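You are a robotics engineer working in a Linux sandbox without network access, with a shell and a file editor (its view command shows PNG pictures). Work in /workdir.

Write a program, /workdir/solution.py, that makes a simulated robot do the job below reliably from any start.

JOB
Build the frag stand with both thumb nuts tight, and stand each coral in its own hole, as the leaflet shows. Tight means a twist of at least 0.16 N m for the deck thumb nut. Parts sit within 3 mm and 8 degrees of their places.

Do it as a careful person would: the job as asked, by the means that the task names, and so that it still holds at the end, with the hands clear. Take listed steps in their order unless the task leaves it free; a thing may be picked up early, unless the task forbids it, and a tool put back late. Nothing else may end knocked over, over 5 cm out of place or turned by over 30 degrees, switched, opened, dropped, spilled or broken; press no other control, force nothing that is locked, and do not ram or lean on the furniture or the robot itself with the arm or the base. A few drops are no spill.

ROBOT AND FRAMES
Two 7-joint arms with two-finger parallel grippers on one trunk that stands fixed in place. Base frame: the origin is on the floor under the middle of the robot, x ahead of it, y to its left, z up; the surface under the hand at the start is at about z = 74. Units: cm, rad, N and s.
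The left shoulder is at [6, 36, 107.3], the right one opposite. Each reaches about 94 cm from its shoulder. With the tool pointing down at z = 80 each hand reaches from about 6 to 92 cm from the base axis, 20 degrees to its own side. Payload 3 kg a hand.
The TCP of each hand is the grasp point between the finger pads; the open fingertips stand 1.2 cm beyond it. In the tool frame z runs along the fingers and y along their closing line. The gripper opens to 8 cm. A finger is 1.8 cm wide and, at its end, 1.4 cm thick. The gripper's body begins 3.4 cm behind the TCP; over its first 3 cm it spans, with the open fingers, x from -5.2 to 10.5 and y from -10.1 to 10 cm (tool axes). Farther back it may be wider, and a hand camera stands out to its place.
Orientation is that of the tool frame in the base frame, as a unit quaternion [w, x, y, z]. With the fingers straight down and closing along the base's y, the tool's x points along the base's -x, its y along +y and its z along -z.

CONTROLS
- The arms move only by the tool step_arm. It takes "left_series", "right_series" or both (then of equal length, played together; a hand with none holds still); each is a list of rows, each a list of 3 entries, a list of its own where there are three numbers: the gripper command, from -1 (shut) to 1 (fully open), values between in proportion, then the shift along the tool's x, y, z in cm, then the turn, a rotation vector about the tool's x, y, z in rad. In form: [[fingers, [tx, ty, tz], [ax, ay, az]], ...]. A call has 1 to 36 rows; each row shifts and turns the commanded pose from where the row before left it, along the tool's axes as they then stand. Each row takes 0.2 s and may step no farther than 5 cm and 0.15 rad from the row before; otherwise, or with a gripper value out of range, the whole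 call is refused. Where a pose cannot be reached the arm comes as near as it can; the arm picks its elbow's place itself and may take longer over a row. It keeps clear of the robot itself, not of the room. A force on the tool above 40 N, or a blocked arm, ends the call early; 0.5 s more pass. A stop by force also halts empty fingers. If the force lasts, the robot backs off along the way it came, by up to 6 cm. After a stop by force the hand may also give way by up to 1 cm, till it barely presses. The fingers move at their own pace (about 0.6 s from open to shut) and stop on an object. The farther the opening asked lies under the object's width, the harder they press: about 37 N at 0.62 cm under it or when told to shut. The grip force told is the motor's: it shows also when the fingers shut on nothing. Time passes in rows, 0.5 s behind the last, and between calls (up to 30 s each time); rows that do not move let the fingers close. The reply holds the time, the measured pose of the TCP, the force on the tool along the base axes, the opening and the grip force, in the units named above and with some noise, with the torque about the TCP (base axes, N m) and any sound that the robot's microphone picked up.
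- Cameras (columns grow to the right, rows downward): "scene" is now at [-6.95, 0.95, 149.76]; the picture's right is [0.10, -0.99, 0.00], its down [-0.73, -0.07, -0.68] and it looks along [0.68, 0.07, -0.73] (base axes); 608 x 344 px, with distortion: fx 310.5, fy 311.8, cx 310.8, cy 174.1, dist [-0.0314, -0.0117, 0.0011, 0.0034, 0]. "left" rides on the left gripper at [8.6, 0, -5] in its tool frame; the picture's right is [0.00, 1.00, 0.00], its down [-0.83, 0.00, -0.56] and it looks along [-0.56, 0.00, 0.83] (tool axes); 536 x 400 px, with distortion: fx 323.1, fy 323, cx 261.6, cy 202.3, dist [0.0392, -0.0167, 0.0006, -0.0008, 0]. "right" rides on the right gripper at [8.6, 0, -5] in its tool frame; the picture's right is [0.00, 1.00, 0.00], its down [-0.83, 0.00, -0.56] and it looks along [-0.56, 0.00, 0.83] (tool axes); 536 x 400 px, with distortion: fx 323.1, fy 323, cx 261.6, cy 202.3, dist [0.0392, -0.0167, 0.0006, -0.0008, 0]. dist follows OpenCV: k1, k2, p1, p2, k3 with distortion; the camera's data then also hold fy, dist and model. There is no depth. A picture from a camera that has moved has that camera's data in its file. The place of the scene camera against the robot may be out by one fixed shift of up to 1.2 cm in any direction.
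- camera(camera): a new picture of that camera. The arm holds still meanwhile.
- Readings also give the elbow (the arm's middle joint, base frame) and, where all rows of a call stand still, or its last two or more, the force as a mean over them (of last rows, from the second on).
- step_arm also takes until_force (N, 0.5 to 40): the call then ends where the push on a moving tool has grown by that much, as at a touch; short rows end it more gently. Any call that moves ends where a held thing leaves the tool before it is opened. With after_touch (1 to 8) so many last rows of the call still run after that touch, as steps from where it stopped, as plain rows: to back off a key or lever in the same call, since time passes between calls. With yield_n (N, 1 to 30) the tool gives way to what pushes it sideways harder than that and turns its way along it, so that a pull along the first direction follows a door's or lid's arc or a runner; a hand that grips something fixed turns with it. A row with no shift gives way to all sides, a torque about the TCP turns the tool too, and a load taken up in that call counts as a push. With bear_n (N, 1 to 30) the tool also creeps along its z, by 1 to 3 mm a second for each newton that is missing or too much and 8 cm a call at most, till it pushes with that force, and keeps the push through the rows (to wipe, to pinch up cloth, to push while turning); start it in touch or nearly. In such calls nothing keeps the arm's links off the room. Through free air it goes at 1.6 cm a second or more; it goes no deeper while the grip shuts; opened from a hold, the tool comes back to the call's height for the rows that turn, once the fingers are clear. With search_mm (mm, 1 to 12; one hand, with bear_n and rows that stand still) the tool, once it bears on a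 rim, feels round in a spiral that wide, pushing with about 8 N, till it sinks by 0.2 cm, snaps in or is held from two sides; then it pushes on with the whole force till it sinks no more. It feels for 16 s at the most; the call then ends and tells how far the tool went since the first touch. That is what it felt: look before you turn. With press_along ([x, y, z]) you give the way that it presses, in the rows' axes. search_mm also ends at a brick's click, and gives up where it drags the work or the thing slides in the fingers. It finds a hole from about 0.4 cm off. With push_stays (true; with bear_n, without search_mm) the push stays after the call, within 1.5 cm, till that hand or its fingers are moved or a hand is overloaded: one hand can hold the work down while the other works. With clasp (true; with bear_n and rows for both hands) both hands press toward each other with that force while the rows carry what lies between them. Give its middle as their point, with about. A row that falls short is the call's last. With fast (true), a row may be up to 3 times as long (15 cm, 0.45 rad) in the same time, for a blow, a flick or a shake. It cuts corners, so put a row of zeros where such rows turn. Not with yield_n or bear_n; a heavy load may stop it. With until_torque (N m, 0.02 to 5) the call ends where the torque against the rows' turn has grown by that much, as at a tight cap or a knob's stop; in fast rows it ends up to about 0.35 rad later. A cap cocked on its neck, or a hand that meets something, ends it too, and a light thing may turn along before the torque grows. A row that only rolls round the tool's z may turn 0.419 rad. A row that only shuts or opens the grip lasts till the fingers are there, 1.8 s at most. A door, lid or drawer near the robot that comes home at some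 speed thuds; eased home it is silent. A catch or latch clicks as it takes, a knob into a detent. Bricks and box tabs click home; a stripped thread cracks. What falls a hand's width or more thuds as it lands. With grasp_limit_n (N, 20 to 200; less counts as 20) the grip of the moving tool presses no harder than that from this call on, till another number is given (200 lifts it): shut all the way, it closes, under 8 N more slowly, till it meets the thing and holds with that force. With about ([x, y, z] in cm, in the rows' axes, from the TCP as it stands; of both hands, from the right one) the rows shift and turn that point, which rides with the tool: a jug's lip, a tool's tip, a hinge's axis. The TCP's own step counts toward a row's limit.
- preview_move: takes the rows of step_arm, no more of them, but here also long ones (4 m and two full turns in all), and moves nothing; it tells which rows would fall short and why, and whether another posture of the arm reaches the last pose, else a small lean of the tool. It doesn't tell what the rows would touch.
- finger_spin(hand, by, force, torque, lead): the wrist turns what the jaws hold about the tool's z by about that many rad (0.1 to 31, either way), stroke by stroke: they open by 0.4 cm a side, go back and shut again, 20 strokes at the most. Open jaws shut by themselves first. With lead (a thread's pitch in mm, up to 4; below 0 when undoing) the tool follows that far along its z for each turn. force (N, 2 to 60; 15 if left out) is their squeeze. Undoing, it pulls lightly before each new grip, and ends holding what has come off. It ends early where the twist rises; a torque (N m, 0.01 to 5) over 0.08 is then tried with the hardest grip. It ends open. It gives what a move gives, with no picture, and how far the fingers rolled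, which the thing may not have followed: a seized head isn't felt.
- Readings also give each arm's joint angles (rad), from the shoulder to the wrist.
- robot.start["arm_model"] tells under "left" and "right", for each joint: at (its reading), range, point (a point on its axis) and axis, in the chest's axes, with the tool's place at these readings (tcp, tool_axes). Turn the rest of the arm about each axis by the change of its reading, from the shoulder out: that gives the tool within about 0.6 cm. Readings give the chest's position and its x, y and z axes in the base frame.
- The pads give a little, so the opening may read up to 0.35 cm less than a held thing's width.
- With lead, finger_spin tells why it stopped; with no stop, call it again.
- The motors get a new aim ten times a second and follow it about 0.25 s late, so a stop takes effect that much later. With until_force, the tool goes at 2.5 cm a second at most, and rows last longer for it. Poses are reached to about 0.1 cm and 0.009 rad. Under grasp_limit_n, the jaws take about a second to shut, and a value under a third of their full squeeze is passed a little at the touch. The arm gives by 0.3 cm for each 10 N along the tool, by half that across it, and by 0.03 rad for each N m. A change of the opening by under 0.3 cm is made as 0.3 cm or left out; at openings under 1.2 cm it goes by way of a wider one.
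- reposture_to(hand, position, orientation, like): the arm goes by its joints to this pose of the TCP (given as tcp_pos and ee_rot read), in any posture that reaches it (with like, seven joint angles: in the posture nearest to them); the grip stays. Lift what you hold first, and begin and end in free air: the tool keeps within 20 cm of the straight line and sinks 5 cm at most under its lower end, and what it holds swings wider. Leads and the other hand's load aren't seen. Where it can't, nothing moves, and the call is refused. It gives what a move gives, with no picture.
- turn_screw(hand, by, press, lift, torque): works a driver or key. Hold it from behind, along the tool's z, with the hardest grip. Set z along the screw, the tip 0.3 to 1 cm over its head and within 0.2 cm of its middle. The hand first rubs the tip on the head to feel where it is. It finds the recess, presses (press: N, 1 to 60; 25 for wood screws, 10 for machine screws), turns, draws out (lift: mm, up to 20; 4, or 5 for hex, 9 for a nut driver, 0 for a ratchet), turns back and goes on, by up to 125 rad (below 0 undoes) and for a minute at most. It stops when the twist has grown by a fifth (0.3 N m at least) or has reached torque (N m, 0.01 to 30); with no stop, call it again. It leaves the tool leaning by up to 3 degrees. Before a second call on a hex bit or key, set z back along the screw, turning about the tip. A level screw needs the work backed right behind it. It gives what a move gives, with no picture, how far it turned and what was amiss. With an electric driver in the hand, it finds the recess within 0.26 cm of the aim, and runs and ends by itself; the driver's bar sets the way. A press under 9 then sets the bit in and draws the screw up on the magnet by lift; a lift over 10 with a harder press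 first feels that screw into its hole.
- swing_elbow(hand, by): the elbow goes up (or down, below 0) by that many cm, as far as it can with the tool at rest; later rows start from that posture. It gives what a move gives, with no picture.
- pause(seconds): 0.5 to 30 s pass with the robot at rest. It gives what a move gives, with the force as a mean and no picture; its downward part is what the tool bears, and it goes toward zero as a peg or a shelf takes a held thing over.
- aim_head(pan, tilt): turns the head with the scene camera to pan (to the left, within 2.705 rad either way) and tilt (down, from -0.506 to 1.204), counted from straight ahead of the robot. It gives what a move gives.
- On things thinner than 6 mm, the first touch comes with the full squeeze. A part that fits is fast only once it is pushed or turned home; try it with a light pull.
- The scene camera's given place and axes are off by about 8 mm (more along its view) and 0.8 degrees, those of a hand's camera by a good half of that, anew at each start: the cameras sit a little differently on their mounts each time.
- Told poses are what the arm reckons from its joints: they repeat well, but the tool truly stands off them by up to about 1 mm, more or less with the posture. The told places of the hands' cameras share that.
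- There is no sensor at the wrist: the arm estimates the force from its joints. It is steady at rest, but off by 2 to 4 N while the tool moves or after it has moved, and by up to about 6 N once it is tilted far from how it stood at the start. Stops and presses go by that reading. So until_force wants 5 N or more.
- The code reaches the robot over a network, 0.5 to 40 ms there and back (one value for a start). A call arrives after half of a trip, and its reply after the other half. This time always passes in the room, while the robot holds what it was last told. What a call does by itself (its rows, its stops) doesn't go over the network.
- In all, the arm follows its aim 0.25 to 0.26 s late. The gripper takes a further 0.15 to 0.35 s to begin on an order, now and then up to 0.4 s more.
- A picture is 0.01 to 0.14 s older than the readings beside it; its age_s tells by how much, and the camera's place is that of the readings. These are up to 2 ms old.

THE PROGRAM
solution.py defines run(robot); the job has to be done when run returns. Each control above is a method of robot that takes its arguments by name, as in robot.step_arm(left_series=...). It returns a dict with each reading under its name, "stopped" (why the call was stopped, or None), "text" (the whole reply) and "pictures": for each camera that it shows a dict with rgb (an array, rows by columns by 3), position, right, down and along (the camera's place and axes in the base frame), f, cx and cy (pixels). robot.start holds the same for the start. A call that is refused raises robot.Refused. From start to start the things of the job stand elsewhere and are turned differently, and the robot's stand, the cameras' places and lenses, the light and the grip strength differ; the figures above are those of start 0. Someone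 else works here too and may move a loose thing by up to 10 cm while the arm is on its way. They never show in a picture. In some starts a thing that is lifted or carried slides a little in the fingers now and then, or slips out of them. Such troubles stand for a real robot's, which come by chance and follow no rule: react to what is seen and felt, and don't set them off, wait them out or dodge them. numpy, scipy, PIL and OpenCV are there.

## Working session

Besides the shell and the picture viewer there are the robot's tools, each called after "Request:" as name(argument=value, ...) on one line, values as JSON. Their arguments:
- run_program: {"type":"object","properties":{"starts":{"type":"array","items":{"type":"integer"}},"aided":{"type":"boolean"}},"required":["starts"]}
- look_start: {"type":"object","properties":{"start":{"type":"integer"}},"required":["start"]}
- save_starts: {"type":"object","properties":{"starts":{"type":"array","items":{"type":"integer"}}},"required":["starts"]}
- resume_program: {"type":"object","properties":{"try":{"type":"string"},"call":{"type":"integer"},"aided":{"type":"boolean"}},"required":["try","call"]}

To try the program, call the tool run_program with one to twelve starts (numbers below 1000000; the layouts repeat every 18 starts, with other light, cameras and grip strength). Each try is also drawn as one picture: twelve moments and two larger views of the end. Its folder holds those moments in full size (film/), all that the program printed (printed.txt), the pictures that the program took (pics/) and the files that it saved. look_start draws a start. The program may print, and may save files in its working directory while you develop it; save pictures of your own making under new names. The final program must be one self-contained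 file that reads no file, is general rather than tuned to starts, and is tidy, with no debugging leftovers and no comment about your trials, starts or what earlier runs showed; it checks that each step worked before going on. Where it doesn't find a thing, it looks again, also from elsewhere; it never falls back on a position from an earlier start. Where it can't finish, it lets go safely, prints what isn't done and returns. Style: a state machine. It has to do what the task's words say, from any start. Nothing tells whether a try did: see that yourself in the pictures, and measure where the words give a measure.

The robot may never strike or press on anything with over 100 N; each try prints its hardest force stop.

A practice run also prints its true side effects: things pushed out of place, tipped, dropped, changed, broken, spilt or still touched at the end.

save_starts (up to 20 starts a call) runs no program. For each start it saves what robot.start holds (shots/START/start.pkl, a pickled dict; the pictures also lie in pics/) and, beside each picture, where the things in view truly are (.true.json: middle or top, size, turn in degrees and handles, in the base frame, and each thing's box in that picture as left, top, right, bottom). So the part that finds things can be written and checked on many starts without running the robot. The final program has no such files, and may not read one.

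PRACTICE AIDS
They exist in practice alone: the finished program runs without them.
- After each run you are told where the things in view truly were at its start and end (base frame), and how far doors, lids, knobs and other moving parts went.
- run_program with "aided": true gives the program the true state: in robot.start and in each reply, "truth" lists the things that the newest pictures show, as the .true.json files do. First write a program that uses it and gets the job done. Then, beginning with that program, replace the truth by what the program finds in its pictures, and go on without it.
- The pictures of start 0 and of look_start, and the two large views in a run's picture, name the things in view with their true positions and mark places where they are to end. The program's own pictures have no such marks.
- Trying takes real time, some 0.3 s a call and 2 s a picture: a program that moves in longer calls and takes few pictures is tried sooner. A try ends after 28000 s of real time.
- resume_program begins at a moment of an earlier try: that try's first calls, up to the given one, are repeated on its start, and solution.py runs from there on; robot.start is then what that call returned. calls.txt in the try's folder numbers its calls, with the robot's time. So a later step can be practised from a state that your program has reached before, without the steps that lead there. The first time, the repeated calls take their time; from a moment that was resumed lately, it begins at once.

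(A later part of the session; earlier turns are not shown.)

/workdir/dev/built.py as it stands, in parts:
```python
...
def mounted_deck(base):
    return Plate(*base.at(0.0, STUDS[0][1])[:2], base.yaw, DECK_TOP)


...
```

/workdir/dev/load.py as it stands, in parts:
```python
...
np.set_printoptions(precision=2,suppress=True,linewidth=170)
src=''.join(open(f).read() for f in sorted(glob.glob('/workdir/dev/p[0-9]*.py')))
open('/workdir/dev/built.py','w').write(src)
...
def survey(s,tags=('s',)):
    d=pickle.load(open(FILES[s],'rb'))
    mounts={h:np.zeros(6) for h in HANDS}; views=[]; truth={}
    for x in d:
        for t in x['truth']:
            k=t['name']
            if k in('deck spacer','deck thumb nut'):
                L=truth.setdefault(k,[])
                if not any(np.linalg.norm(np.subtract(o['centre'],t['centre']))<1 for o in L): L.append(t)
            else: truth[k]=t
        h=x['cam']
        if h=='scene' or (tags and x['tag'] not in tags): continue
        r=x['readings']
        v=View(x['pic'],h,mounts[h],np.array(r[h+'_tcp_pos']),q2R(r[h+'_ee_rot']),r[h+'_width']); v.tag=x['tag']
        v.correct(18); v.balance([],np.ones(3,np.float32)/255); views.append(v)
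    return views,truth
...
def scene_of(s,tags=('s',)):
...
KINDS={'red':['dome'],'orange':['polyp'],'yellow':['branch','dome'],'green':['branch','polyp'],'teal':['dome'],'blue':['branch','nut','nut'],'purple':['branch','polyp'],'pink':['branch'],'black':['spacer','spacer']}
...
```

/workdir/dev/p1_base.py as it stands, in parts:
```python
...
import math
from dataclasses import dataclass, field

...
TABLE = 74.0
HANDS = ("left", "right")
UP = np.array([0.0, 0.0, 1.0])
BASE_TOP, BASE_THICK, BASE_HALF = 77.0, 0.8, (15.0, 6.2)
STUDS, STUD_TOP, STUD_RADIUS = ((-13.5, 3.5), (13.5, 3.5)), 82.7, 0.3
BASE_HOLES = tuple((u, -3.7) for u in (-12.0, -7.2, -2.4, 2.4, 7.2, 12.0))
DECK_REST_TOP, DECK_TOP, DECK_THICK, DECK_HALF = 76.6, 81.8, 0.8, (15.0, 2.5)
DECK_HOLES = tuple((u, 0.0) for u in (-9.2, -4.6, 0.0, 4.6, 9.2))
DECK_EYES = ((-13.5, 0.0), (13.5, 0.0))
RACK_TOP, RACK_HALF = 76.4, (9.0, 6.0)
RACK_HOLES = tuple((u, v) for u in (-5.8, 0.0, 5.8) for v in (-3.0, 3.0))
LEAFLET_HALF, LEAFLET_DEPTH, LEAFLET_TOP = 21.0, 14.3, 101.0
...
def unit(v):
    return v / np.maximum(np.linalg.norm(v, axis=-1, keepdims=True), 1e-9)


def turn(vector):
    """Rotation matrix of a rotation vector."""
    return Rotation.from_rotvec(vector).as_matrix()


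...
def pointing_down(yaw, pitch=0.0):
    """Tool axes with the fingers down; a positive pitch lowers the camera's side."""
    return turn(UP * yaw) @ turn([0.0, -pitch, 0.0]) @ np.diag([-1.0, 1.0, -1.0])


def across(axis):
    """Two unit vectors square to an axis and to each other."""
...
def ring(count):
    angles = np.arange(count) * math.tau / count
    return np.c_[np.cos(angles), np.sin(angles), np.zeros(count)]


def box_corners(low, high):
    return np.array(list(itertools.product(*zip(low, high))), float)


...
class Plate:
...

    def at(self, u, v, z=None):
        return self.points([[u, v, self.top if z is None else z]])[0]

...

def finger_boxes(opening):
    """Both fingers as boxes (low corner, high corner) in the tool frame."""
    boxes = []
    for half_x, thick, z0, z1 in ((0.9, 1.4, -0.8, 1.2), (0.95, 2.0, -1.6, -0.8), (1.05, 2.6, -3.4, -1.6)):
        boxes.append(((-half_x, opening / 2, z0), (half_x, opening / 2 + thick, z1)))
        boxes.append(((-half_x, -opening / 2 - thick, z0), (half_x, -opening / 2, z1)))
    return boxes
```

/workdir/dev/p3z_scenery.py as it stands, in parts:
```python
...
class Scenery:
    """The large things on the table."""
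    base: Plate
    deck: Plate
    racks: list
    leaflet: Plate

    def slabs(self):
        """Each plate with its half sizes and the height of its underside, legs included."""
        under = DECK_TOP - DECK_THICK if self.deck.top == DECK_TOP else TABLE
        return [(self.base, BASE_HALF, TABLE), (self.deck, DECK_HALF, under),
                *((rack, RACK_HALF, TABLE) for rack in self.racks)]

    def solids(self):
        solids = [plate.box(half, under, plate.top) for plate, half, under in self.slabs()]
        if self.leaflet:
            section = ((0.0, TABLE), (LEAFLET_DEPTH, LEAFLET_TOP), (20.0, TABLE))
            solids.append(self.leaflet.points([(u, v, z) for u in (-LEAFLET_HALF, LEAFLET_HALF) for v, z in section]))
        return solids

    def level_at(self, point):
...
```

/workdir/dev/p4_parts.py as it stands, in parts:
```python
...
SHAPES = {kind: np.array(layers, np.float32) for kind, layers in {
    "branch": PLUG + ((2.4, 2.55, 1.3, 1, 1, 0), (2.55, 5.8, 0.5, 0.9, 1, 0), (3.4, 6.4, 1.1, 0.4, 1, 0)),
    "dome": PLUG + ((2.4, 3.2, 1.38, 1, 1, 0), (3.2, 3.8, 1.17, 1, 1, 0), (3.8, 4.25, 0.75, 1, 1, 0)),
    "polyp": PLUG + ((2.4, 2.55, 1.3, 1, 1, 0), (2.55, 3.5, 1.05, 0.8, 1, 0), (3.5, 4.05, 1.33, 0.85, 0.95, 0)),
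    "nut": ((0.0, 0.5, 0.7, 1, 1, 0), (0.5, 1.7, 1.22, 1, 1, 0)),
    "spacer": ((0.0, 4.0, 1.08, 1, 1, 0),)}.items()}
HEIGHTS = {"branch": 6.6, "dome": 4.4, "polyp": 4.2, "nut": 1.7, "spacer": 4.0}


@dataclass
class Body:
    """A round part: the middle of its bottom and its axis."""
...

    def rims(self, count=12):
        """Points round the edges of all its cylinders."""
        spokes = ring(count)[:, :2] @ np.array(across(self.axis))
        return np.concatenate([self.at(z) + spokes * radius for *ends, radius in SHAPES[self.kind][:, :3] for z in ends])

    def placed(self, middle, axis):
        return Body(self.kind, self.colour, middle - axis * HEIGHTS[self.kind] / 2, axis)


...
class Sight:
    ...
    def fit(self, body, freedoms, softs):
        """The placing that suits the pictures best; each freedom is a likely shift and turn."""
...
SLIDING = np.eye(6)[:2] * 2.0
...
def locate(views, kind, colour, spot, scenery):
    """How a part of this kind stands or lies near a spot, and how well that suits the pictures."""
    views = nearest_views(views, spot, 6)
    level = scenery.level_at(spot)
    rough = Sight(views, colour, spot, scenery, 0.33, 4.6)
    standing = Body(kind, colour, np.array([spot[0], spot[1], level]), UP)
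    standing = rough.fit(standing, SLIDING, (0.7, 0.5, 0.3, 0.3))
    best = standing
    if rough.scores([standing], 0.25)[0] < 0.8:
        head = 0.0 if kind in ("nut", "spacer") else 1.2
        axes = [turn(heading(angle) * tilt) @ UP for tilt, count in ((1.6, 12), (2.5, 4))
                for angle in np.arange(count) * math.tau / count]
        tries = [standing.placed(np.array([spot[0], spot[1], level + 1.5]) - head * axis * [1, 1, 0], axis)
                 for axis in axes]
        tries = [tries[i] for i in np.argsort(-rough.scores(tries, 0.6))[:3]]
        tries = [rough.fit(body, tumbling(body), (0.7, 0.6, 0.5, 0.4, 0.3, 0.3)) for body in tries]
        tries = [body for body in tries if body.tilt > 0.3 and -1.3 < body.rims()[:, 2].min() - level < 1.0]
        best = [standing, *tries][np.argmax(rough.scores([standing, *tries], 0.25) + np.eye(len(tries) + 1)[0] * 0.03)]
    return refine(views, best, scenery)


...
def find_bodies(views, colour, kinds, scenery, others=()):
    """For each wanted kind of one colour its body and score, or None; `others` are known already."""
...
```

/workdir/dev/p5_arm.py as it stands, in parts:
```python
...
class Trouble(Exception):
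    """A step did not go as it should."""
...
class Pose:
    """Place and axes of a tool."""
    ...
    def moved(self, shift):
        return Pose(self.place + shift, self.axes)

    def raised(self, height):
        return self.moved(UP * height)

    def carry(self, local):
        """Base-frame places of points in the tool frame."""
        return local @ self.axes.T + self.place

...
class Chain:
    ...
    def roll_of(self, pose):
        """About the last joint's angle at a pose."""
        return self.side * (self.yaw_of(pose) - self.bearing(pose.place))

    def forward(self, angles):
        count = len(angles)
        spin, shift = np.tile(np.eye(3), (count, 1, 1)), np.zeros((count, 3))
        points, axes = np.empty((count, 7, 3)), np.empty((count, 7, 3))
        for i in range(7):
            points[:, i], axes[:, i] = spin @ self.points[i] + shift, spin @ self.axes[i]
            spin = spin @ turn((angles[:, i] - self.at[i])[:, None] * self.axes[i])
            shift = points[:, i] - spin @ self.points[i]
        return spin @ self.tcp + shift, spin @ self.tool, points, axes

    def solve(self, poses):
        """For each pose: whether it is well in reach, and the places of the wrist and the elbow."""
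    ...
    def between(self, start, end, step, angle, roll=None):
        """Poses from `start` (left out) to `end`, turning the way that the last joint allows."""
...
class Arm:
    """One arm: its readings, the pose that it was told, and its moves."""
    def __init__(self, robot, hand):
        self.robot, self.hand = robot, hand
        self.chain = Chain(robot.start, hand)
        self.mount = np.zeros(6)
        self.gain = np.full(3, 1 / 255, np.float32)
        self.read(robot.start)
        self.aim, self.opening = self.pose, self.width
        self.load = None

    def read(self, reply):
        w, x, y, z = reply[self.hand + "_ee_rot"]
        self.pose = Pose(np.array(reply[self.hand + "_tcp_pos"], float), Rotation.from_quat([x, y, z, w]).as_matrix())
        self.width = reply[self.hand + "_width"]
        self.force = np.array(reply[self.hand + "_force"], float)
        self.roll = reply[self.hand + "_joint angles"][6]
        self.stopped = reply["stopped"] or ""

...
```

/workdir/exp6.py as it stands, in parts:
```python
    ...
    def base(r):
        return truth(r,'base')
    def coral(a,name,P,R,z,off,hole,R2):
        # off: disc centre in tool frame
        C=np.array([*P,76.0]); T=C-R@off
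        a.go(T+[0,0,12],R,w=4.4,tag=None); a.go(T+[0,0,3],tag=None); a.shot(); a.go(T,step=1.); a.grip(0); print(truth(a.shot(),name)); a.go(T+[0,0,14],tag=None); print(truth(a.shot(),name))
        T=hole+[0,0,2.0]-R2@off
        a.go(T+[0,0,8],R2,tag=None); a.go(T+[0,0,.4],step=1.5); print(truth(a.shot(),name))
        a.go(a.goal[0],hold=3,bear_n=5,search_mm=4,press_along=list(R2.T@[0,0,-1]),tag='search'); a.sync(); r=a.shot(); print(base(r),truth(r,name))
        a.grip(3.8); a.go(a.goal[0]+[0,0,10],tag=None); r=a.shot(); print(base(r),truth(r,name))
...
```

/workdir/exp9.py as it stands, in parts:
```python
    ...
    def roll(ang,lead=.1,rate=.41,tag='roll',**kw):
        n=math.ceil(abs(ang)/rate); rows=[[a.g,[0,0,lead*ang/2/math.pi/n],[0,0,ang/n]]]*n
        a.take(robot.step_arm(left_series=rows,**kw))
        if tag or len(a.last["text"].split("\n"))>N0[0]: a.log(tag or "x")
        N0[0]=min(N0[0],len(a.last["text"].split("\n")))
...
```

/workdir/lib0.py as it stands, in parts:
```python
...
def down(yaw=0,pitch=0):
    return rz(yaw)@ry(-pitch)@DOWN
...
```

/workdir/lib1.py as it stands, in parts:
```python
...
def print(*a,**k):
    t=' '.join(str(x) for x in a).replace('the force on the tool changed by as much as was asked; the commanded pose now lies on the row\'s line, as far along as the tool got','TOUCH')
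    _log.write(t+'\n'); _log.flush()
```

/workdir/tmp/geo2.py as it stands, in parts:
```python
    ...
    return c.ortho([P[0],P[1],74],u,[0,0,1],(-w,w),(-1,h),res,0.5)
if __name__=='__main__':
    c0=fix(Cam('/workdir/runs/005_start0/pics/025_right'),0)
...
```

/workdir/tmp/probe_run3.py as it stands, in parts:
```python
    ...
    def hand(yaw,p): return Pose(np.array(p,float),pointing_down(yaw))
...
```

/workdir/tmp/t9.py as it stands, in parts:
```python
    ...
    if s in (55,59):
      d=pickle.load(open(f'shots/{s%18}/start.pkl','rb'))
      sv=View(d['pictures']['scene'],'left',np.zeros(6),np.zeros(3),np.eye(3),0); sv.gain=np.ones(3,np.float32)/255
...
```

```bash
cd /workdir && python3 - <<'E'
p='dev/p1_base.py'; s=open(p).read()
s=s.replace("((0.9, 1.4, -0.8, 1.2), (0.95, 2.0, -1.6, -0.8), (1.05, 2.6, -3.4, -1.6))","FINGER")
s=s.replace('''def finger_boxes(opening):''','''# A finger in slices: half its width, its thickness, and from where to where along the tool.
FINGER = ((0.9, 1.33, -0.6, 1.2), (0.95, 1.7, -1.1, -0.6), (1.0, 2.1, -1.6, -1.1), (1.05, 2.6, -3.4, -1.6))


def finger_boxes(opening):''')
s=s.replace('''@dataclass
class Plate:''','''@dataclass(eq=False)
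class Plate:''')
s=s.replace('''    def at(self, u, v, z=None):''','''    def follow(self, other):
        self.x, self.y, self.yaw = other.x, other.y, other.yaw

    def at(self, u, v, z=None):''')
s=s.replace("from dataclasses import dataclass, field","from dataclasses import dataclass, replace")
open(p,'w').write(s)

p='dev/p3z_scenery.py'; s=open(p).read()
s=s.replace('''    leaflet: Plate

    def slabs(self):
        """Each plate with its half sizes and the height of its underside, legs included."""
        under = DECK_TOP - DECK_THICK if self.deck.top == DECK_TOP else TABLE
        return [(self.base, BASE_HALF, TABLE), (self.deck, DECK_HALF, under),
                *((rack, RACK_HALF, TABLE) for rack in self.racks)]
''','''    leaflet: Plate = None
    rest: Plate = None

    @property
    def mounted(self):
        return self.deck is not None and self.deck.top == DECK_TOP

    def slabs(self):
        """Each plate with its half sizes and the height of its underside, legs included."""
        slabs = [(self.base, BASE_HALF, TABLE), *((rack, RACK_HALF, TABLE) for rack in self.racks)]
        if self.deck:
            slabs.append((self.deck, DECK_HALF, self.deck.top - DECK_THICK))
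        if self.rest:
            slabs.append((self.rest, REST_HALF, TABLE))
        return slabs

    def holes(self):
        """The mouths of all holes that take a coral."""
        plates = [(self.base, BASE_HOLES), *((rack, RACK_HOLES) for rack in self.racks)]
        return [plate.at(u, v) for plate, holes in plates + [(self.deck, DECK_HOLES)] * self.mounted for u, v in holes]
''')
open(p,'w').write(s)

p='dev/p4_parts.py'; s=open(p).read()
s=s.replace('''    "spacer": ((0.0, 4.0, 1.08, 1, 1, 0),)}.items()}''','''    "spacer": ((0.0, 4.0, 1.08, 1, 1, 0),)}.items()}
CORALS = ("branch", "dome", "polyp")''')
s=s.replace('''    def rims(self, count=12):
        """Points round the edges of all its cylinders."""
        spokes = ring(count)[:, :2] @ np.array(across(self.axis))
        return np.concatenate([self.at(z) + spokes * radius for *ends, radius in SHAPES[self.kind][:, :3] for z in ends])
''','''    def skin(self):
        """Points all over its outside."""
        spokes = ring(14)[:, :2] @ np.array(across(self.axis))
        rings = [self.at(z) + spokes * (radius + 0.7 * (1 - solid))
                 for low, high, radius, solid in SHAPES[self.kind][:, :4]
                 for z in np.linspace(low, high, 2 + int((high - low) / 0.9))]
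        return np.concatenate([*rings, self.at(HEIGHTS[self.kind]) + spokes[::3] * 0.5, self.foot[None]])
''')
s=s.replace("-1.3 < body.rims()[:, 2].min() - level < 1.0","-1.7 < body.skin()[:, 2].min() - level < 1.0")
s=s.replace('''    standing = rough.fit(standing, SLIDING, (0.7, 0.5, 0.3, 0.3))
''','''    if kind in CORALS and any(np.linalg.norm(hole - standing.foot) < 1.2 for hole in scenery.holes()):
        standing.foot[2] -= STEM
    standing = rough.fit(standing, SLIDING, (0.7, 0.5, 0.3, 0.3))
''')
s=s.replace('''head = 0.0 if kind in ("nut", "spacer") else 1.2''','''head = 1.2 if kind in CORALS else 0.0''')
open(p,'w').write(s)
p='dev/p1_base.py'; s=open(p).read()
s=s.replace("RACK_TOP, RACK_HALF","REST_HALF = (14.0, 2.0)\nSTEM = 1.6\nRACK_TOP, RACK_HALF",1)
open(p,'w').write(s)
E
cat > dev/p6_plan.py <<'E'
# ---------------------------------------------------------------- room to move

# Palm, its upper half, the plug on its back, the camera with its bracket, and the wrist.
HAND_BOXES = [((-2.05, -10.2, -6.7), (2.05, 10.2, -3.4)), ((-3.2, -10.4, -11.5), (3.2, 10.4, -6.7)),
              ((-5.2, -1.9, -9.0), (-2.0, 1.9, -4.4)), ((7.0, -1.5, -6.6), (10.5, 1.5, -4.8)),
              ((2.0, -2.4, -10.0), (11.2, 2.4, -6.6)), ((-4.6, -4.6, -22.0), (4.6, 4.6, -11.5))]
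ARM_RADIUS = 7.5


def box_gaps(points, boxes):
    """Distance of points from the nearest of some boxes; below zero inside."""
    points, gaps = np.moveaxis(points, -1, 0), np.inf
    for low, high in boxes:
        beyond = [np.maximum(a - values, values - b) for values, a, b in zip(points, low, high)]
        outside = np.sqrt(sum(np.maximum(values, 0) ** 2 for values in beyond))
        gaps = np.minimum(gaps, outside + np.minimum(np.maximum.reduce(beyond), 0))
    return gaps


def edge_points(corners, pitch):
    """Points along the closed line through some corners."""
    return np.concatenate([np.linspace(a, b, int(np.linalg.norm(b - a) / pitch) + 2)
                           for a, b in zip(corners, np.roll(corners, -1, axis=0))])


def hand_points(pose, opening):
    """Points along the edges of a hand."""
    loops = ((0, 1, 3, 2), (4, 5, 7, 6), (0, 4), (1, 5), (2, 6), (3, 7))
    return pose.carry(np.concatenate([edge_points(box_corners(*box)[list(loop)], 0.9)
                                      for box in finger_boxes(opening) + HAND_BOXES for loop in loops]))


class Room:
    """What a hand has to keep clear of; the plate that holds `site` may be come close to."""

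    def __init__(self, scenery, bodies, site=None, extra=()):
        self.leaflet, self.slabs = scenery.leaflet, []
        points = [body.skin() for body in bodies] + list(extra)
        points += [scenery.base.points([(u, v, z) for z in np.arange(STUD_TOP, BASE_TOP, -0.7)]) + spoke
                   for u, v in STUDS for spoke in ring(4) * STUD_RADIUS
                   if site is None or np.linalg.norm((scenery.base.at(u, v) - site)[:2]) > 1.0]
        for plate, half, under in scenery.slabs():
            holds = site is not None and abs(site[2] - plate.top) < 1.8 and (abs(plate.local(site)[:2]) < half).all()
            top = plate.top - 1.2 * holds
            self.slabs.append((plate, [((-half[0], -half[1], min(under, top)), (*half, top))]))
            points.append(edge_points(plate.box(half, under, top)[[1, 3, 7, 5]], 0.6))
        if self.leaflet:
            points.append(edge_points(scenery.solids()[-1][[0, 1, 4, 3]], 1.0))
        self.points = np.concatenate(points).astype(np.float32)

    def distance(self, points):
        """Distance of points from the table, the plates and the leaflet."""
        gaps = (points[..., 2] - TABLE - 0.15) * 3
        for plate, box in self.slabs:
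            gaps = np.minimum(gaps, box_gaps(plate.local(points), box))
        if self.leaflet:
            u, v, z = np.moveaxis(self.leaflet.local(points), -1, 0)
            front = ((z - TABLE) * LEAFLET_DEPTH - v * (LEAFLET_TOP - TABLE)) / math.hypot(LEAFLET_DEPTH, LEAFLET_TOP - TABLE)
            beyond = np.maximum.reduce([front, abs(u) - LEAFLET_HALF, z - LEAFLET_TOP, v - 20.0])
            gaps = np.minimum(gaps, beyond - 0.3)
        return gaps

    def clearance(self, poses, opening, load=()):
        """For each pose the least gap between the room and the hand with the boxes of its load."""
        places = np.array([pose.place for pose in poses], np.float32)
        axes = np.array([pose.axes for pose in poses], np.float32)
        boxes = finger_boxes(opening) + HAND_BOXES + list(load)
        corners = np.concatenate([box_corners(*box) for box in boxes])
        gaps = self.distance(corners @ axes.transpose(0, 2, 1) + places[:, None]).min(axis=1)
        reach = 22.0 if load else 16.0
        near = self.points[((self.points > places.min(axis=0) - reach) & (self.points < places.max(axis=0) + reach)).all(axis=1)]
        return np.minimum(gaps, box_gaps((near - places[:, None]) @ axes, boxes).min(axis=1, initial=9.0))

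    def reaches(self, arm, poses):
        """Which poses an arm reaches with its links off the large things."""
        reached, wrists, elbows = arm.chain.solve(poses)
        flanges = np.array([pose.carry(np.array([0.0, 0.0, -20.7])) for pose in poses])
        links = np.stack([flanges, wrists, (2 * wrists + elbows) / 3, (wrists + 2 * elbows) / 3], axis=1)
        return reached & (self.distance(links).min(axis=1) > ARM_RADIUS) & (links[..., 2].min(axis=1) > TABLE + 12)

    def way(self, arm, goal, opening, load=()):
        """Waypoints of a free move to a goal: straight if that is clear, else higher and nearer the robot."""
        start = arm.aim
        margin = min(1.8, self.clearance([start, goal], opening, load).min() - 0.2)
        straight = arm.chain.between(start, goal, 1.5, 0.1, arm.roll)
        if margin > 0.5 and self.clearance(straight, opening, load).min() > margin and self.reaches(arm, straight).all():
            return [goal]
        for rise, limit in sorted(itertools.product((0, 3, 6, 10, 15, 22), (99, 66, 54, 44)), key=lambda c: c[0] - c[1] / 4):
            z = max(start.place[2], goal.place[2]) + rise
            high = [pose.raised(z - pose.place[2]) for pose in (start, goal)]
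            near = [pose.moved([min(0.0, limit - pose.place[0]), 0.0, 0.0]) for pose in high]
            level = [high[0], *near, high[1]]
            poses = [high[0]]
            for k, (a, b) in enumerate(zip(level, level[1:])):
                poses += arm.chain.between(a, b, 1.5, 0.1, arm.roll if k < 2 else None)
            if self.clearance(poses, opening, load).min() > 1.8 and self.reaches(arm, poses).all():
                stops = [start, *level, goal]
                return [b for a, b in zip(stops, stops[1:]) if np.linalg.norm(b.place - a.place) + abs(b.axes - a.axes).sum() > 0.05] or [goal]
        raise Trouble(f"the {arm.hand} arm finds no free way")


# ---------------------------------------------------------------- grips

@dataclass(eq=False)
class Grip:
    """How a part sits in a hand: its foot in the tool frame, and its axis's lean from -z towards x."""
    foot: np.ndarray
    lean: float
    width: float
    cost: float = 0.0
    deep: bool = False

    @property
    def axis(self):
        return np.array([math.sin(self.lean), 0.0, -math.cos(self.lean)])

    def body(self, part, pose):
        return Body(part.kind, part.colour, pose.carry(self.foot), pose.axes @ self.axis)

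    def pose(self, body, closing):
        """The tool's pose for this grip on a body, with the fingers closing about along a line."""
        y = unit(closing - body.axis * (closing @ body.axis))
        level, sin, cos = np.cross(body.axis, y), math.sin(self.lean), math.cos(self.lean)
        axes = np.c_[sin * body.axis + cos * level, y, sin * level - cos * body.axis]
        return Pose(body.foot - axes @ self.foot, axes)

    def as_taken(self, body, pose):
        """This grip as it comes out when the fingers shut on a body at a pose."""
        axis = body.axis @ pose.axes
        return replace(self, foot=pose.local(body.foot) * [1, 0, 1], lean=math.atan2(axis[0], -axis[2]))

    def boxes(self, part):
        """The held part's extent in the tool frame."""
        if part.kind == "deck":
            return [(self.foot - [*DECK_HALF, DECK_THICK], self.foot + [*DECK_HALF, 0.0])]
        skin = Body(part.kind, part.colour, self.foot, self.axis).skin()
        return [(skin.min(axis=0), skin.max(axis=0))]


def grip_at(height, x, z, degrees, width, cost, deep=False):
    """The grip that has the point at a height on the part's axis at (x, z) in the tool frame."""
    grip = Grip(np.array([x, 0.0, z]), math.radians(degrees), width, cost, deep)
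    return replace(grip, foot=grip.foot - grip.axis * height)


def setting_grips(kind):
    """Grips from above that leave a part's lower end free; corals are taken by the disc of the plug."""
    if kind == "deck":
        return [grip_at(0.4, x, 0.3, 0, 5.0, abs(x) / 4) for x in (0, 2.3, -2.3, 4.6, -4.6)]
    grips = []
    for degrees in (0, 10, -10, 20, -20, 32, -32, 45, -45):
        sin, cos, cost = abs(math.sin(math.radians(degrees))), math.cos(math.radians(degrees)), abs(degrees) / 30
        if kind == "spacer":
            grips.append(grip_at(3.0, 0.0, 0.1, degrees, 2.15, cost))
        elif kind == "nut":
            grips.append(grip_at(1.1, 0.0, 0.6 + 0.5 * sin, degrees, 2.4, cost))
        else:
            deep = abs(degrees) > 25
            z = 1.2 - ((0.7 if deep else 0.25) - 0.6 * sin) / cos
            z = max(z, 0.9 if deep else 1.2) if kind == "branch" else z
            grips.append(grip_at(2.0, -0.3 * np.sign(degrees), z, degrees, 2.85, cost + deep, deep))
    return grips


def offering_grips(kind):
    """Grips on the lower end of a part that lies, which leave room for a setting grip."""
    grips = []
    for degrees, z in itertools.product((90, -90, 110, -110, 130, -130, 155, -155, 180), (0.3, 0.75)):
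        spread = 0.9 * (abs(math.sin(math.radians(degrees))) + abs(math.cos(math.radians(degrees))))
        cost = abs(abs(degrees) - 110) / 100 + z
        if kind == "nut":
            grips.append(grip_at(1.1, 0.0, z + 0.1, degrees, 2.4, cost))
        else:
            limit, width = (1.8, 2.15) if kind == "spacer" else (1.4, 1.08)
            grips.append(grip_at(limit - spread + (z - 0.3) * abs(math.cos(math.radians(degrees))), 0.0, z, degrees, width, cost))
    return sorted(grips, key=lambda grip: grip.cost)


def shifting_grips(kind):
    """Grips on the thick of a part that lies, good only to lay it down elsewhere."""
    height, width = {"spacer": (2.0, 2.15), "nut": (1.1, 2.4)}.get(kind, (2.0, 2.85))
    return [grip_at(height, x, z, sign * degrees, width, abs(x) + z / 2 + abs(degrees - 90) / 100)
            for z in (0.3, 0.8) for x in (0.0, 0.5, -0.5) for degrees in (90, 70, 110, 50, 130) for sign in (1, -1)]


@dataclass
class Stance:
    """A pose for a grip, the opening that there is room for, and how much speaks against them."""
    pose: Pose
    opening: float
    cost: float


HOVER = 7.0


def stances(arm, grip, body, room, slacks, closings=None, way_out=np.zeros(3)):
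    """All ways in which an arm can come down to a grip on a body, and go up again."""
    if closings is None:
        closings = ring(24)[:, :2] @ np.array(across(body.axis))
    poses = [pose for pose in (grip.pose(body, closing) for closing in closings) if pose.axes[2, 2] < -0.45]
    if poses:
        reached = room.reaches(arm, poses + [pose.raised(HOVER) for pose in poses]).reshape(2, -1).all(axis=0)
        poses = list(itertools.compress(poses, reached))
    shifts = [UP * z for z in (0.0, 1.0, 2.5, 5.0)] + [way_out * t + UP * 0.2 for t in (0.5, 1.0) if way_out.any()]
    found = {}
    for squeeze, slack in enumerate(slacks):
        tight = [k for k in range(len(poses)) if k not in found or found[k].cost > 0.4 * squeeze + 0.3]
        if not tight:
            break
        gaps = room.clearance([poses[k].moved(shift) for k in tight for shift in shifts], grip.width + slack)
        for k, gap in zip(tight, gaps.reshape(len(tight), -1).min(axis=1)):
            cost = 0.4 * squeeze + 3 * max(0.0, 1.0 - gap) ** 2 + 0.6 * (1 + poses[k].axes[2, 2])
            if gap > 0.03 and (k not in found or cost < found[k].cost):
                found[k] = Stance(poses[k], grip.width + slack, cost)
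    return list(found.values())


def meeting(giver, taker, part, offered, room):
    """Where one hand presents a part and how the other takes it: both poses and the taker's grip."""
    held = hand_points(Pose(np.zeros(3), np.eye(3)), offered.width + 1.0)
    body = Body(part.kind, part.colour, offered.foot, offered.axis)
    level = np.cross(offered.axis, [0.0, 1.0, 0.0])
    for grip in setting_grips(part.kind)[:5]:
        options = []
        for closing in (np.eye(3)[1], -np.eye(3)[1], level, -level):
            taken = grip.pose(body, closing)
            local = taken.local(held)
            if box_gaps(local, finger_boxes(grip.width)).min() < 0.1 or box_gaps(local, HAND_BOXES).min() < 0.8:
                continue
            half = math.acos(np.clip(taken.axes[2, 2], -1, 1)) / 2
            for x, y, z, swing, share, yaw in itertools.product(
                    (50, 42), (0, 12, -12), (92, 98), (0.0, 0.4, -0.4), (1.0, 0.7, 1.3), (-math.pi / 2, math.pi / 2)):
                axes = turn(UP * swing) @ turn([-giver.chain.side * half * share, 0.0, 0.0]) @ pointing_down(yaw)
                first = Pose(np.array([x, y, z], float), axes)
                second = Pose(first.carry(taken.place), axes @ taken.axes)
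                if (first.axes[1, 2] - second.axes[1, 2]) * taker.chain.side > 1.6 * math.sin(half):
                    cost = abs(share - 1) + abs(swing) + abs(y) / 30 + z / 15 - x / 30 - 0.3 * second.axes[2, 0]
                    options.append((cost, first, second))
        options = sorted(options, key=lambda option: option[0])[:240]
        if options:
            _, firsts, seconds = zip(*options)
            backs = [pose.moved(-HOVER * pose.axes[:, 2]) for pose in seconds]
            good = room.reaches(giver, firsts) & room.reaches(taker, seconds) & room.reaches(taker, backs)
            for k in np.flatnonzero(good):
                if room.clearance([firsts[k], seconds[k]], 8.0).min() > 2.5:
                    return firsts[k], seconds[k], grip
    return None


# ---------------------------------------------------------------- what goes where

@dataclass(frozen=True)
class Part:
    """A part of the kit, its place on the base, and its foot's height there and on first touch."""
    kind: str
    colour: str
    u: float
    v: float
    level: float
    entry: float

    def __str__(self):
        return f"{self.colour} {self.kind}" + " coral" * (self.kind in CORALS)


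NUT_START, NUT_TIGHT = 82.35, DECK_TOP
PARTS = (
    *(Part("spacer", "black", u, v, BASE_TOP, STUD_TOP) for u, v in STUDS),
    Part("deck", "white", 0.0, STUDS[0][1], DECK_TOP - DECK_THICK, STUD_TOP),
    *(Part("nut", "blue", u, v, NUT_TIGHT, STUD_TOP) for u, v in STUDS),
    *(Part("branch", colour, u, STUDS[0][1], DECK_TOP - STEM, DECK_TOP)
      for colour, (u, _) in zip(("purple", "green", "pink", "blue", "yellow"), DECK_HOLES)),
    *(Part(kind, colour, u, v, BASE_TOP - STEM, BASE_TOP)
      for kind, colour, (u, v) in zip(("dome", "polyp") * 3, ("red", "green", "teal", "orange", "yellow", "purple"), BASE_HOLES)))
DECK = PARTS[2]


@dataclass(eq=False)
class Seat:
    """Where a part is to be set down: on a plate, or with no plate on the table at (u, v)."""
    plate: Plate
    u: float
    v: float
    level: float
    entry: float
    axis: tuple = (0.0, 0.0, 1.0)
    final: bool = False

    def body(self, part):
        foot = self.plate.at(self.u, self.v, self.level) if self.plate else np.array([self.u, self.v, self.level])
        return Body(part.kind, part.colour, foot, np.array(self.axis))


@dataclass
class Errand:
    """A plan for moving one part."""
    part: Part
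    arm: Arm
    grip: Grip
    pick: Stance
    seat: Seat
    cost: float
    meeting: tuple = None


@dataclass
class World:
    """The large things, the loose parts' bodies, and the parts that are in place."""
    scenery: Scenery
    loose: dict
    done: set

    def home(self, part):
        level = NUT_START if part.kind == "nut" and part not in self.done else part.level
        return Seat(self.scenery.base, part.u, part.v, level, part.entry, final=True)

    def body(self, part):
        if part in self.done:
            return self.home(part).body(part)
        if part is DECK:
            deck = self.scenery.deck
            return Body(part.kind, part.colour, deck.at(0.0, 0.0, deck.top - DECK_THICK), UP)
        return self.loose[part]

    def bodies(self, but=None):
        return [self.body(part) for part in (*self.loose, *self.done) if part is not DECK and part is not but]

    def room(self, but=None, site=None, extra=()):
        scenery = replace(self.scenery, deck=None, rest=None) if but is DECK else self.scenery
        return Room(scenery, self.bodies(but), site, extra)

    def with_part(self, part, body):
        """This world with a loose part elsewhere, or without it."""
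        loose = {other: known for other, known in {**self.loose, part: body}.items() if known}
        return World(self.scenery, loose, self.done)

    def before(self, part):
        """This world as it will be when a part's turn has come."""
        done = self.done | set(PARTS[:PARTS.index(part)])
        scenery = replace(self.scenery, deck=mounted_deck(self.scenery.base)) if DECK in done else self.scenery
        return World(scenery, {other: body for other, body in self.loose.items() if other not in done}, done)

    def way_out(self, body):
        """The level shift that frees a lying body from under the edge of a plate."""
        shift = np.zeros(3)
        for plate, half, _ in self.scenery.slabs() if body.tilt > 0 else ():
            skin, middle = plate.local(body.skin()), plate.local(body.middle)
            under = (abs(skin[:, :2]) < np.add(half, 0.1)).all(axis=1) & (skin[:, 2] < plate.top - 0.6)
            if under.any() and middle[2] < plate.top:
                k = np.argmax(abs(middle[:2]) - half)
                sign = np.sign(middle[k])
                shift += plate.axes[:, k] * sign * (half[k] + 0.3 - (skin[under, k] * sign).min())
        return shift

    def picks(self, arm, part, grip, body):
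        on_plate = body.tilt == 0 and body.foot[2] > TABLE + 0.3 and part is not DECK
        if on_plate and grip.deep:
            return []
        closings = self.scenery.deck.axes[:, 1] * [[1], [-1]] if part is DECK else None
        room = self.room(part, body.foot if on_plate else None)
        return stances(arm, grip, body, room, (1.6, 0.9, 0.36), closings, self.way_out(body))

    def puts(self, arm, part, grip, seat):
        closings = seat.plate.axes[:, 1] * [[1], [-1]] if part is DECK else None
        body = seat.body(part)
        found = stances(arm, grip, body, self.room(part, body.foot), (0.9, 0.45), closings)
        if part.kind == "nut" and seat.final:
            return [put for put in found if grip.lean == 0 and arm.chain.roll_left(arm.chain.roll_of(put.pose)) > 3.0]
        return found

    def direct(self, arms, part, seat, grips=None, shunned=()):
        """The best way for one hand to take a part to a seat, or None."""
        best, body = None, self.body(part)
        for grip, arm in itertools.product(grips or setting_grips(part.kind), arms):
            cost = grip.cost + max(0.0, -arm.chain.side * body.foot[1]) / 40 + 0.2 * arm.parked
            cost += 1.5 * shunned.count((arm.hand, round(grip.lean, 2)))
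            if best and cost > best.cost - 0.1:
                continue
            picks = self.picks(arm, part, grip, body)
            for pick, put in itertools.product(picks, picks and self.puts(arm, part, grip, seat)):
                first, second = arm.chain.roll_of(pick.pose), arm.chain.roll_of(put.pose)
                total = cost + pick.cost + put.cost + 0.08 * (abs(first - arm.roll) + abs(second - first))
                if not best or total < best.cost:
                    best = Errand(part, arm, grip, pick, seat, total)
        return best

    def by_both_hands(self, arms, part, shunned=()):
        """The best way to pick up a lying part and pass it on the right way up, or None."""
        body, options = self.body(part), []
        ends = [body, body.placed(body.middle, -body.axis)] if part.kind == "spacer" else [body]
        for grip, arm, end in itertools.product(offering_grips(part.kind), arms, ends):
            cost = grip.cost + max(0.0, -arm.chain.side * body.foot[1]) / 40
            cost += 1.5 * shunned.count((arm.hand, round(grip.lean, 2)))
            options += [Errand(part, arm, grip, pick, None, cost + pick.cost)
                        for pick in sorted(self.picks(arm, part, grip, end), key=lambda pick: pick.cost)[:1]]
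        for errand in sorted(options, key=lambda option: option.cost)[:8]:
            taker = arms[1 - arms.index(errand.arm)]
            errand.meeting = meeting(errand.arm, taker, part, errand.grip, self.room(part))
            if errand.meeting:
                return errand
        return None

    def spare_seats(self, part, axis=UP):
        """Free holes in the racks for a standing coral, else free places on the table."""
        scenery, others = self.scenery, np.array([body.middle[:2] for body in self.bodies(part)] + [[0.0, 0.0]])
        if part is DECK:
            return [Seat(scenery.rest, 0.0, 0.0, scenery.rest.top, scenery.rest.top)]
        if part.kind in CORALS and axis[2] > 0.99:
            seats = [Seat(rack, u, v, RACK_TOP - STEM, RACK_TOP) for rack in scenery.racks for u, v in RACK_HOLES]
        else:
            level = TABLE - Body(part.kind, part.colour, np.zeros(3), axis).skin()[:, 2].min()
            known = np.concatenate([solid[:, :2] for solid in scenery.solids()] + [others[:-1]])
            hull, room = cv2.convexHull(known.astype(np.float32)), self.room(part)
            seats = [Seat(None, x, y, level, level, tuple(axis)) for x in range(44, 80, 3) for y in range(-48, 49, 3)
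                     if cv2.pointPolygonTest(hull, (x, y), True) > 2 and room.distance(np.array([x, y, TABLE + 2.5])) > 4.5]

        def crowding(seat):
            place = seat.body(part).middle
            gap = np.linalg.norm(others - place[:2], axis=1).min()
            handy = np.linalg.norm(place - self.home(part).body(part).foot) + 2 * abs(place[0] - 58)
            return math.inf if gap < 4.5 else handy / 8 - min(gap, 10) - min(abs(scenery.base.local(place)[0]), 26) / 3

        return sorted((seat for seat in seats if crowding(seat) < math.inf), key=crowding)

    def good_seats(self, arms, part):
        """Spare seats from which a part can later be put in its place."""
        for seat in self.spare_seats(part)[:10]:
            later = self.with_part(part, seat.body(part)).before(part) if part is not DECK else None
            errand = later and later.direct(arms, part, later.home(part))
            if part is DECK or errand and errand.cost < AWKWARD:
                yield seat

    def aside(self, arms, part, shunned=()):
        """A way to bring a part to where it stands upright and handy, or a step towards that, or None."""
        body = self.body(part)
        if body.tilt > 0.9:
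            errand = self.by_both_hands(arms, part, shunned)
            if errand and errand.cost < AWKWARD:
                return errand
            shifts = (self.direct(arms, part, seat, shifting_grips(part.kind), shunned)
                      for seat in self.spare_seats(part, body.axis)[:3])
            shift = next(filter(None, shifts), None)
            return min(filter(None, (errand, shift)), key=lambda option: option.cost, default=None)
        return next(filter(None, (self.direct(arms, part, seat, None, shunned) for seat in self.good_seats(arms, part))), None)

    def next_errand(self, arms, shunned):
        """First set up what lies or will be hard to get at; then take the next part to its place."""
        waiting = [part for part in PARTS if part not in self.done]
        for part in waiting:
            if part in self.loose and part not in shunned["settled"]:
                later = self.before(part)
                errand = self.loose[part].tilt == 0 and later.direct(arms, part, later.home(part))
                errand = (not errand or errand.cost > AWKWARD) and self.aside(arms, part, shunned[part])
                if errand:
                    return errand
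                shunned["settled"].append(part)
        part = waiting[0]
        errand = self.direct(arms, part, self.home(part), None, shunned[part])
        if errand:
            return errand
        place = self.body(part).foot
        for other in sorted(self.loose, key=lambda other: np.linalg.norm(self.loose[other].foot - place))[:5]:
            errand = self.aside(arms, other, shunned[other])
            if errand:
                return errand
        return None


AWKWARD = 5.0


E
python3 - <<'E'
p='/workdir/dev/p5_arm.py'; s=open(p).read()
s=s.replace('''    def forward(self, angles):''','''    def roll_left(self, roll):
        """How far the last joint can still turn a nut down."""
        return roll - self.low[6] if self.side > 0 else self.high[6] - roll

    def forward(self, angles):''')
s=s.replace("        self.load = None\n","        self.parked = False\n")
open(p,'w').write(s)
E
cat > tmp/plan_all.py <<'E'
import sys,json,collections; sys.path.insert(0,'/workdir/dev')
from load import *
class R: pass
def world_of(s):
    import os; c=f'/workdir/tmp/world{s}.pkl'
    if not os.path.exists(c):
        views,truth,sc=scene_of(s); found={}
        for colour,kinds in KINDS.items():
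            known=[b for L in found.values() for b in L] if colour=='black' else ()
            found[colour]=[f[0] for f in find_bodies(views,colour,kinds,sc,known)]
        if s in (49,53): found['black']=[Body('spacer','black',np.array([*t['centre'][:2],74.]),UP) for t in truth['deck spacer']]
        pickle.dump((sc,found),open(c,'wb'))
    sc,found=pickle.load(open(c,'rb')); sc.rest=Plate(sc.deck.x,sc.deck.y,sc.deck.yaw,75.8); loose={}
    for colour,L in found.items():
        for kind in set(b.kind for b in L):
            B=sorted((b for b in L if b.kind==kind),key=lambda b:sc.base.local(b.foot)[0])
            loose.update(zip([p for p in PARTS if (p.kind,p.colour)==(kind,colour)],B))
    r=R(); r.start=pickle.load(open(f'shots/{s%18}/start.pkl','rb'))
    return World(sc,loose,set()),[Arm(r,h) for h in HANDS]
if __name__=='__main__':
  for s in [int(a) for a in sys.argv[1:]]:
    w,arms=world_of(s); sh=collections.defaultdict(list); t=time.time(); print('start',s,'layout',s%18); out=[]
    for n in range(30):
        if len(w.done)==16: break
        e=w.next_errand(arms,sh)
        if not e: out.append('STUCK'); break
        arm,grip=e.arm,e.grip; tag=f'{e.part.colour[:3]}.{e.part.kind[:3]} {arm.hand[0]}{np.degrees(grip.lean):.0f} {e.cost:.1f}'
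        if e.meeting:
            arm=arms[1-arms.index(arm)]; grip=e.meeting[2]; e.seat=next(st for st in w.good_seats(arms,e.part) if w.puts(arm,e.part,grip,st)); tag+=f' HANDOVER {e.meeting[0].place}'
        for a in arms: a.parked=a is not arm
        if e.seat.final:
            w.done.add(e.part); w.loose.pop(e.part,None)
            if e.part is DECK: w.scenery.deck=mounted_deck(w.scenery.base)
        else:
            w.loose[e.part]=e.seat.body(e.part); tag+=' ASIDE' if e.seat.plate else ' TABLE'
            if w.loose[e.part].tilt==0: sh['settled'].append(e.part)
        out.append(tag)
    print('   %.0fs'%(time.time()-t),' | '.join(out))
E
rm -f tmp/scene*.pkl; timeout 500 python3 tmp/plan_all.py 54 62
```

```text
start 54 layout 0
   10s bla.spa l0 0.0 | bla.spa r0 0.2 | whi.dec r0 0.2 | blu.nut l0 0.2 | blu.nut r0 0.3 | pur.bra r-10 0.5 | gre.bra r0 0.1 | pin.bra l0 0.2 | blu.bra r0 0.3 | yel.bra r0 0.1 | red.dom l0 0.3 | gre.pol r-10 2.8 | tea.dom l-20 3.3 | ora.pol l0 2.6 | yel.dom r-20 3.2 | pur.pol l20 1.5
start 62 layout 8
   11s blu.nut l45 5.7 TABLE | red.dom l110 1.3 TABLE | red.dom l110 0.3 HANDOVER [50.  0. 92.] ASIDE | ora.pol r0 0.0 ASIDE | bla.spa l0 0.2 | bla.spa r0 0.2 | whi.dec r0 0.5 | blu.nut r0 0.7 | blu.nut r0 0.1 | pur.bra r0 0.1 | gre.bra r0 0.1 | pin.bra l0 0.3 | blu.bra l0 0.1 | yel.bra r0 0.3 | red.dom l0 0.3 | gre.pol r0 2.5 | tea.dom l-20 3.0 | ora.pol r0 2.5 | yel.dom r-10 2.6 | pur.pol l-20 1.3
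```

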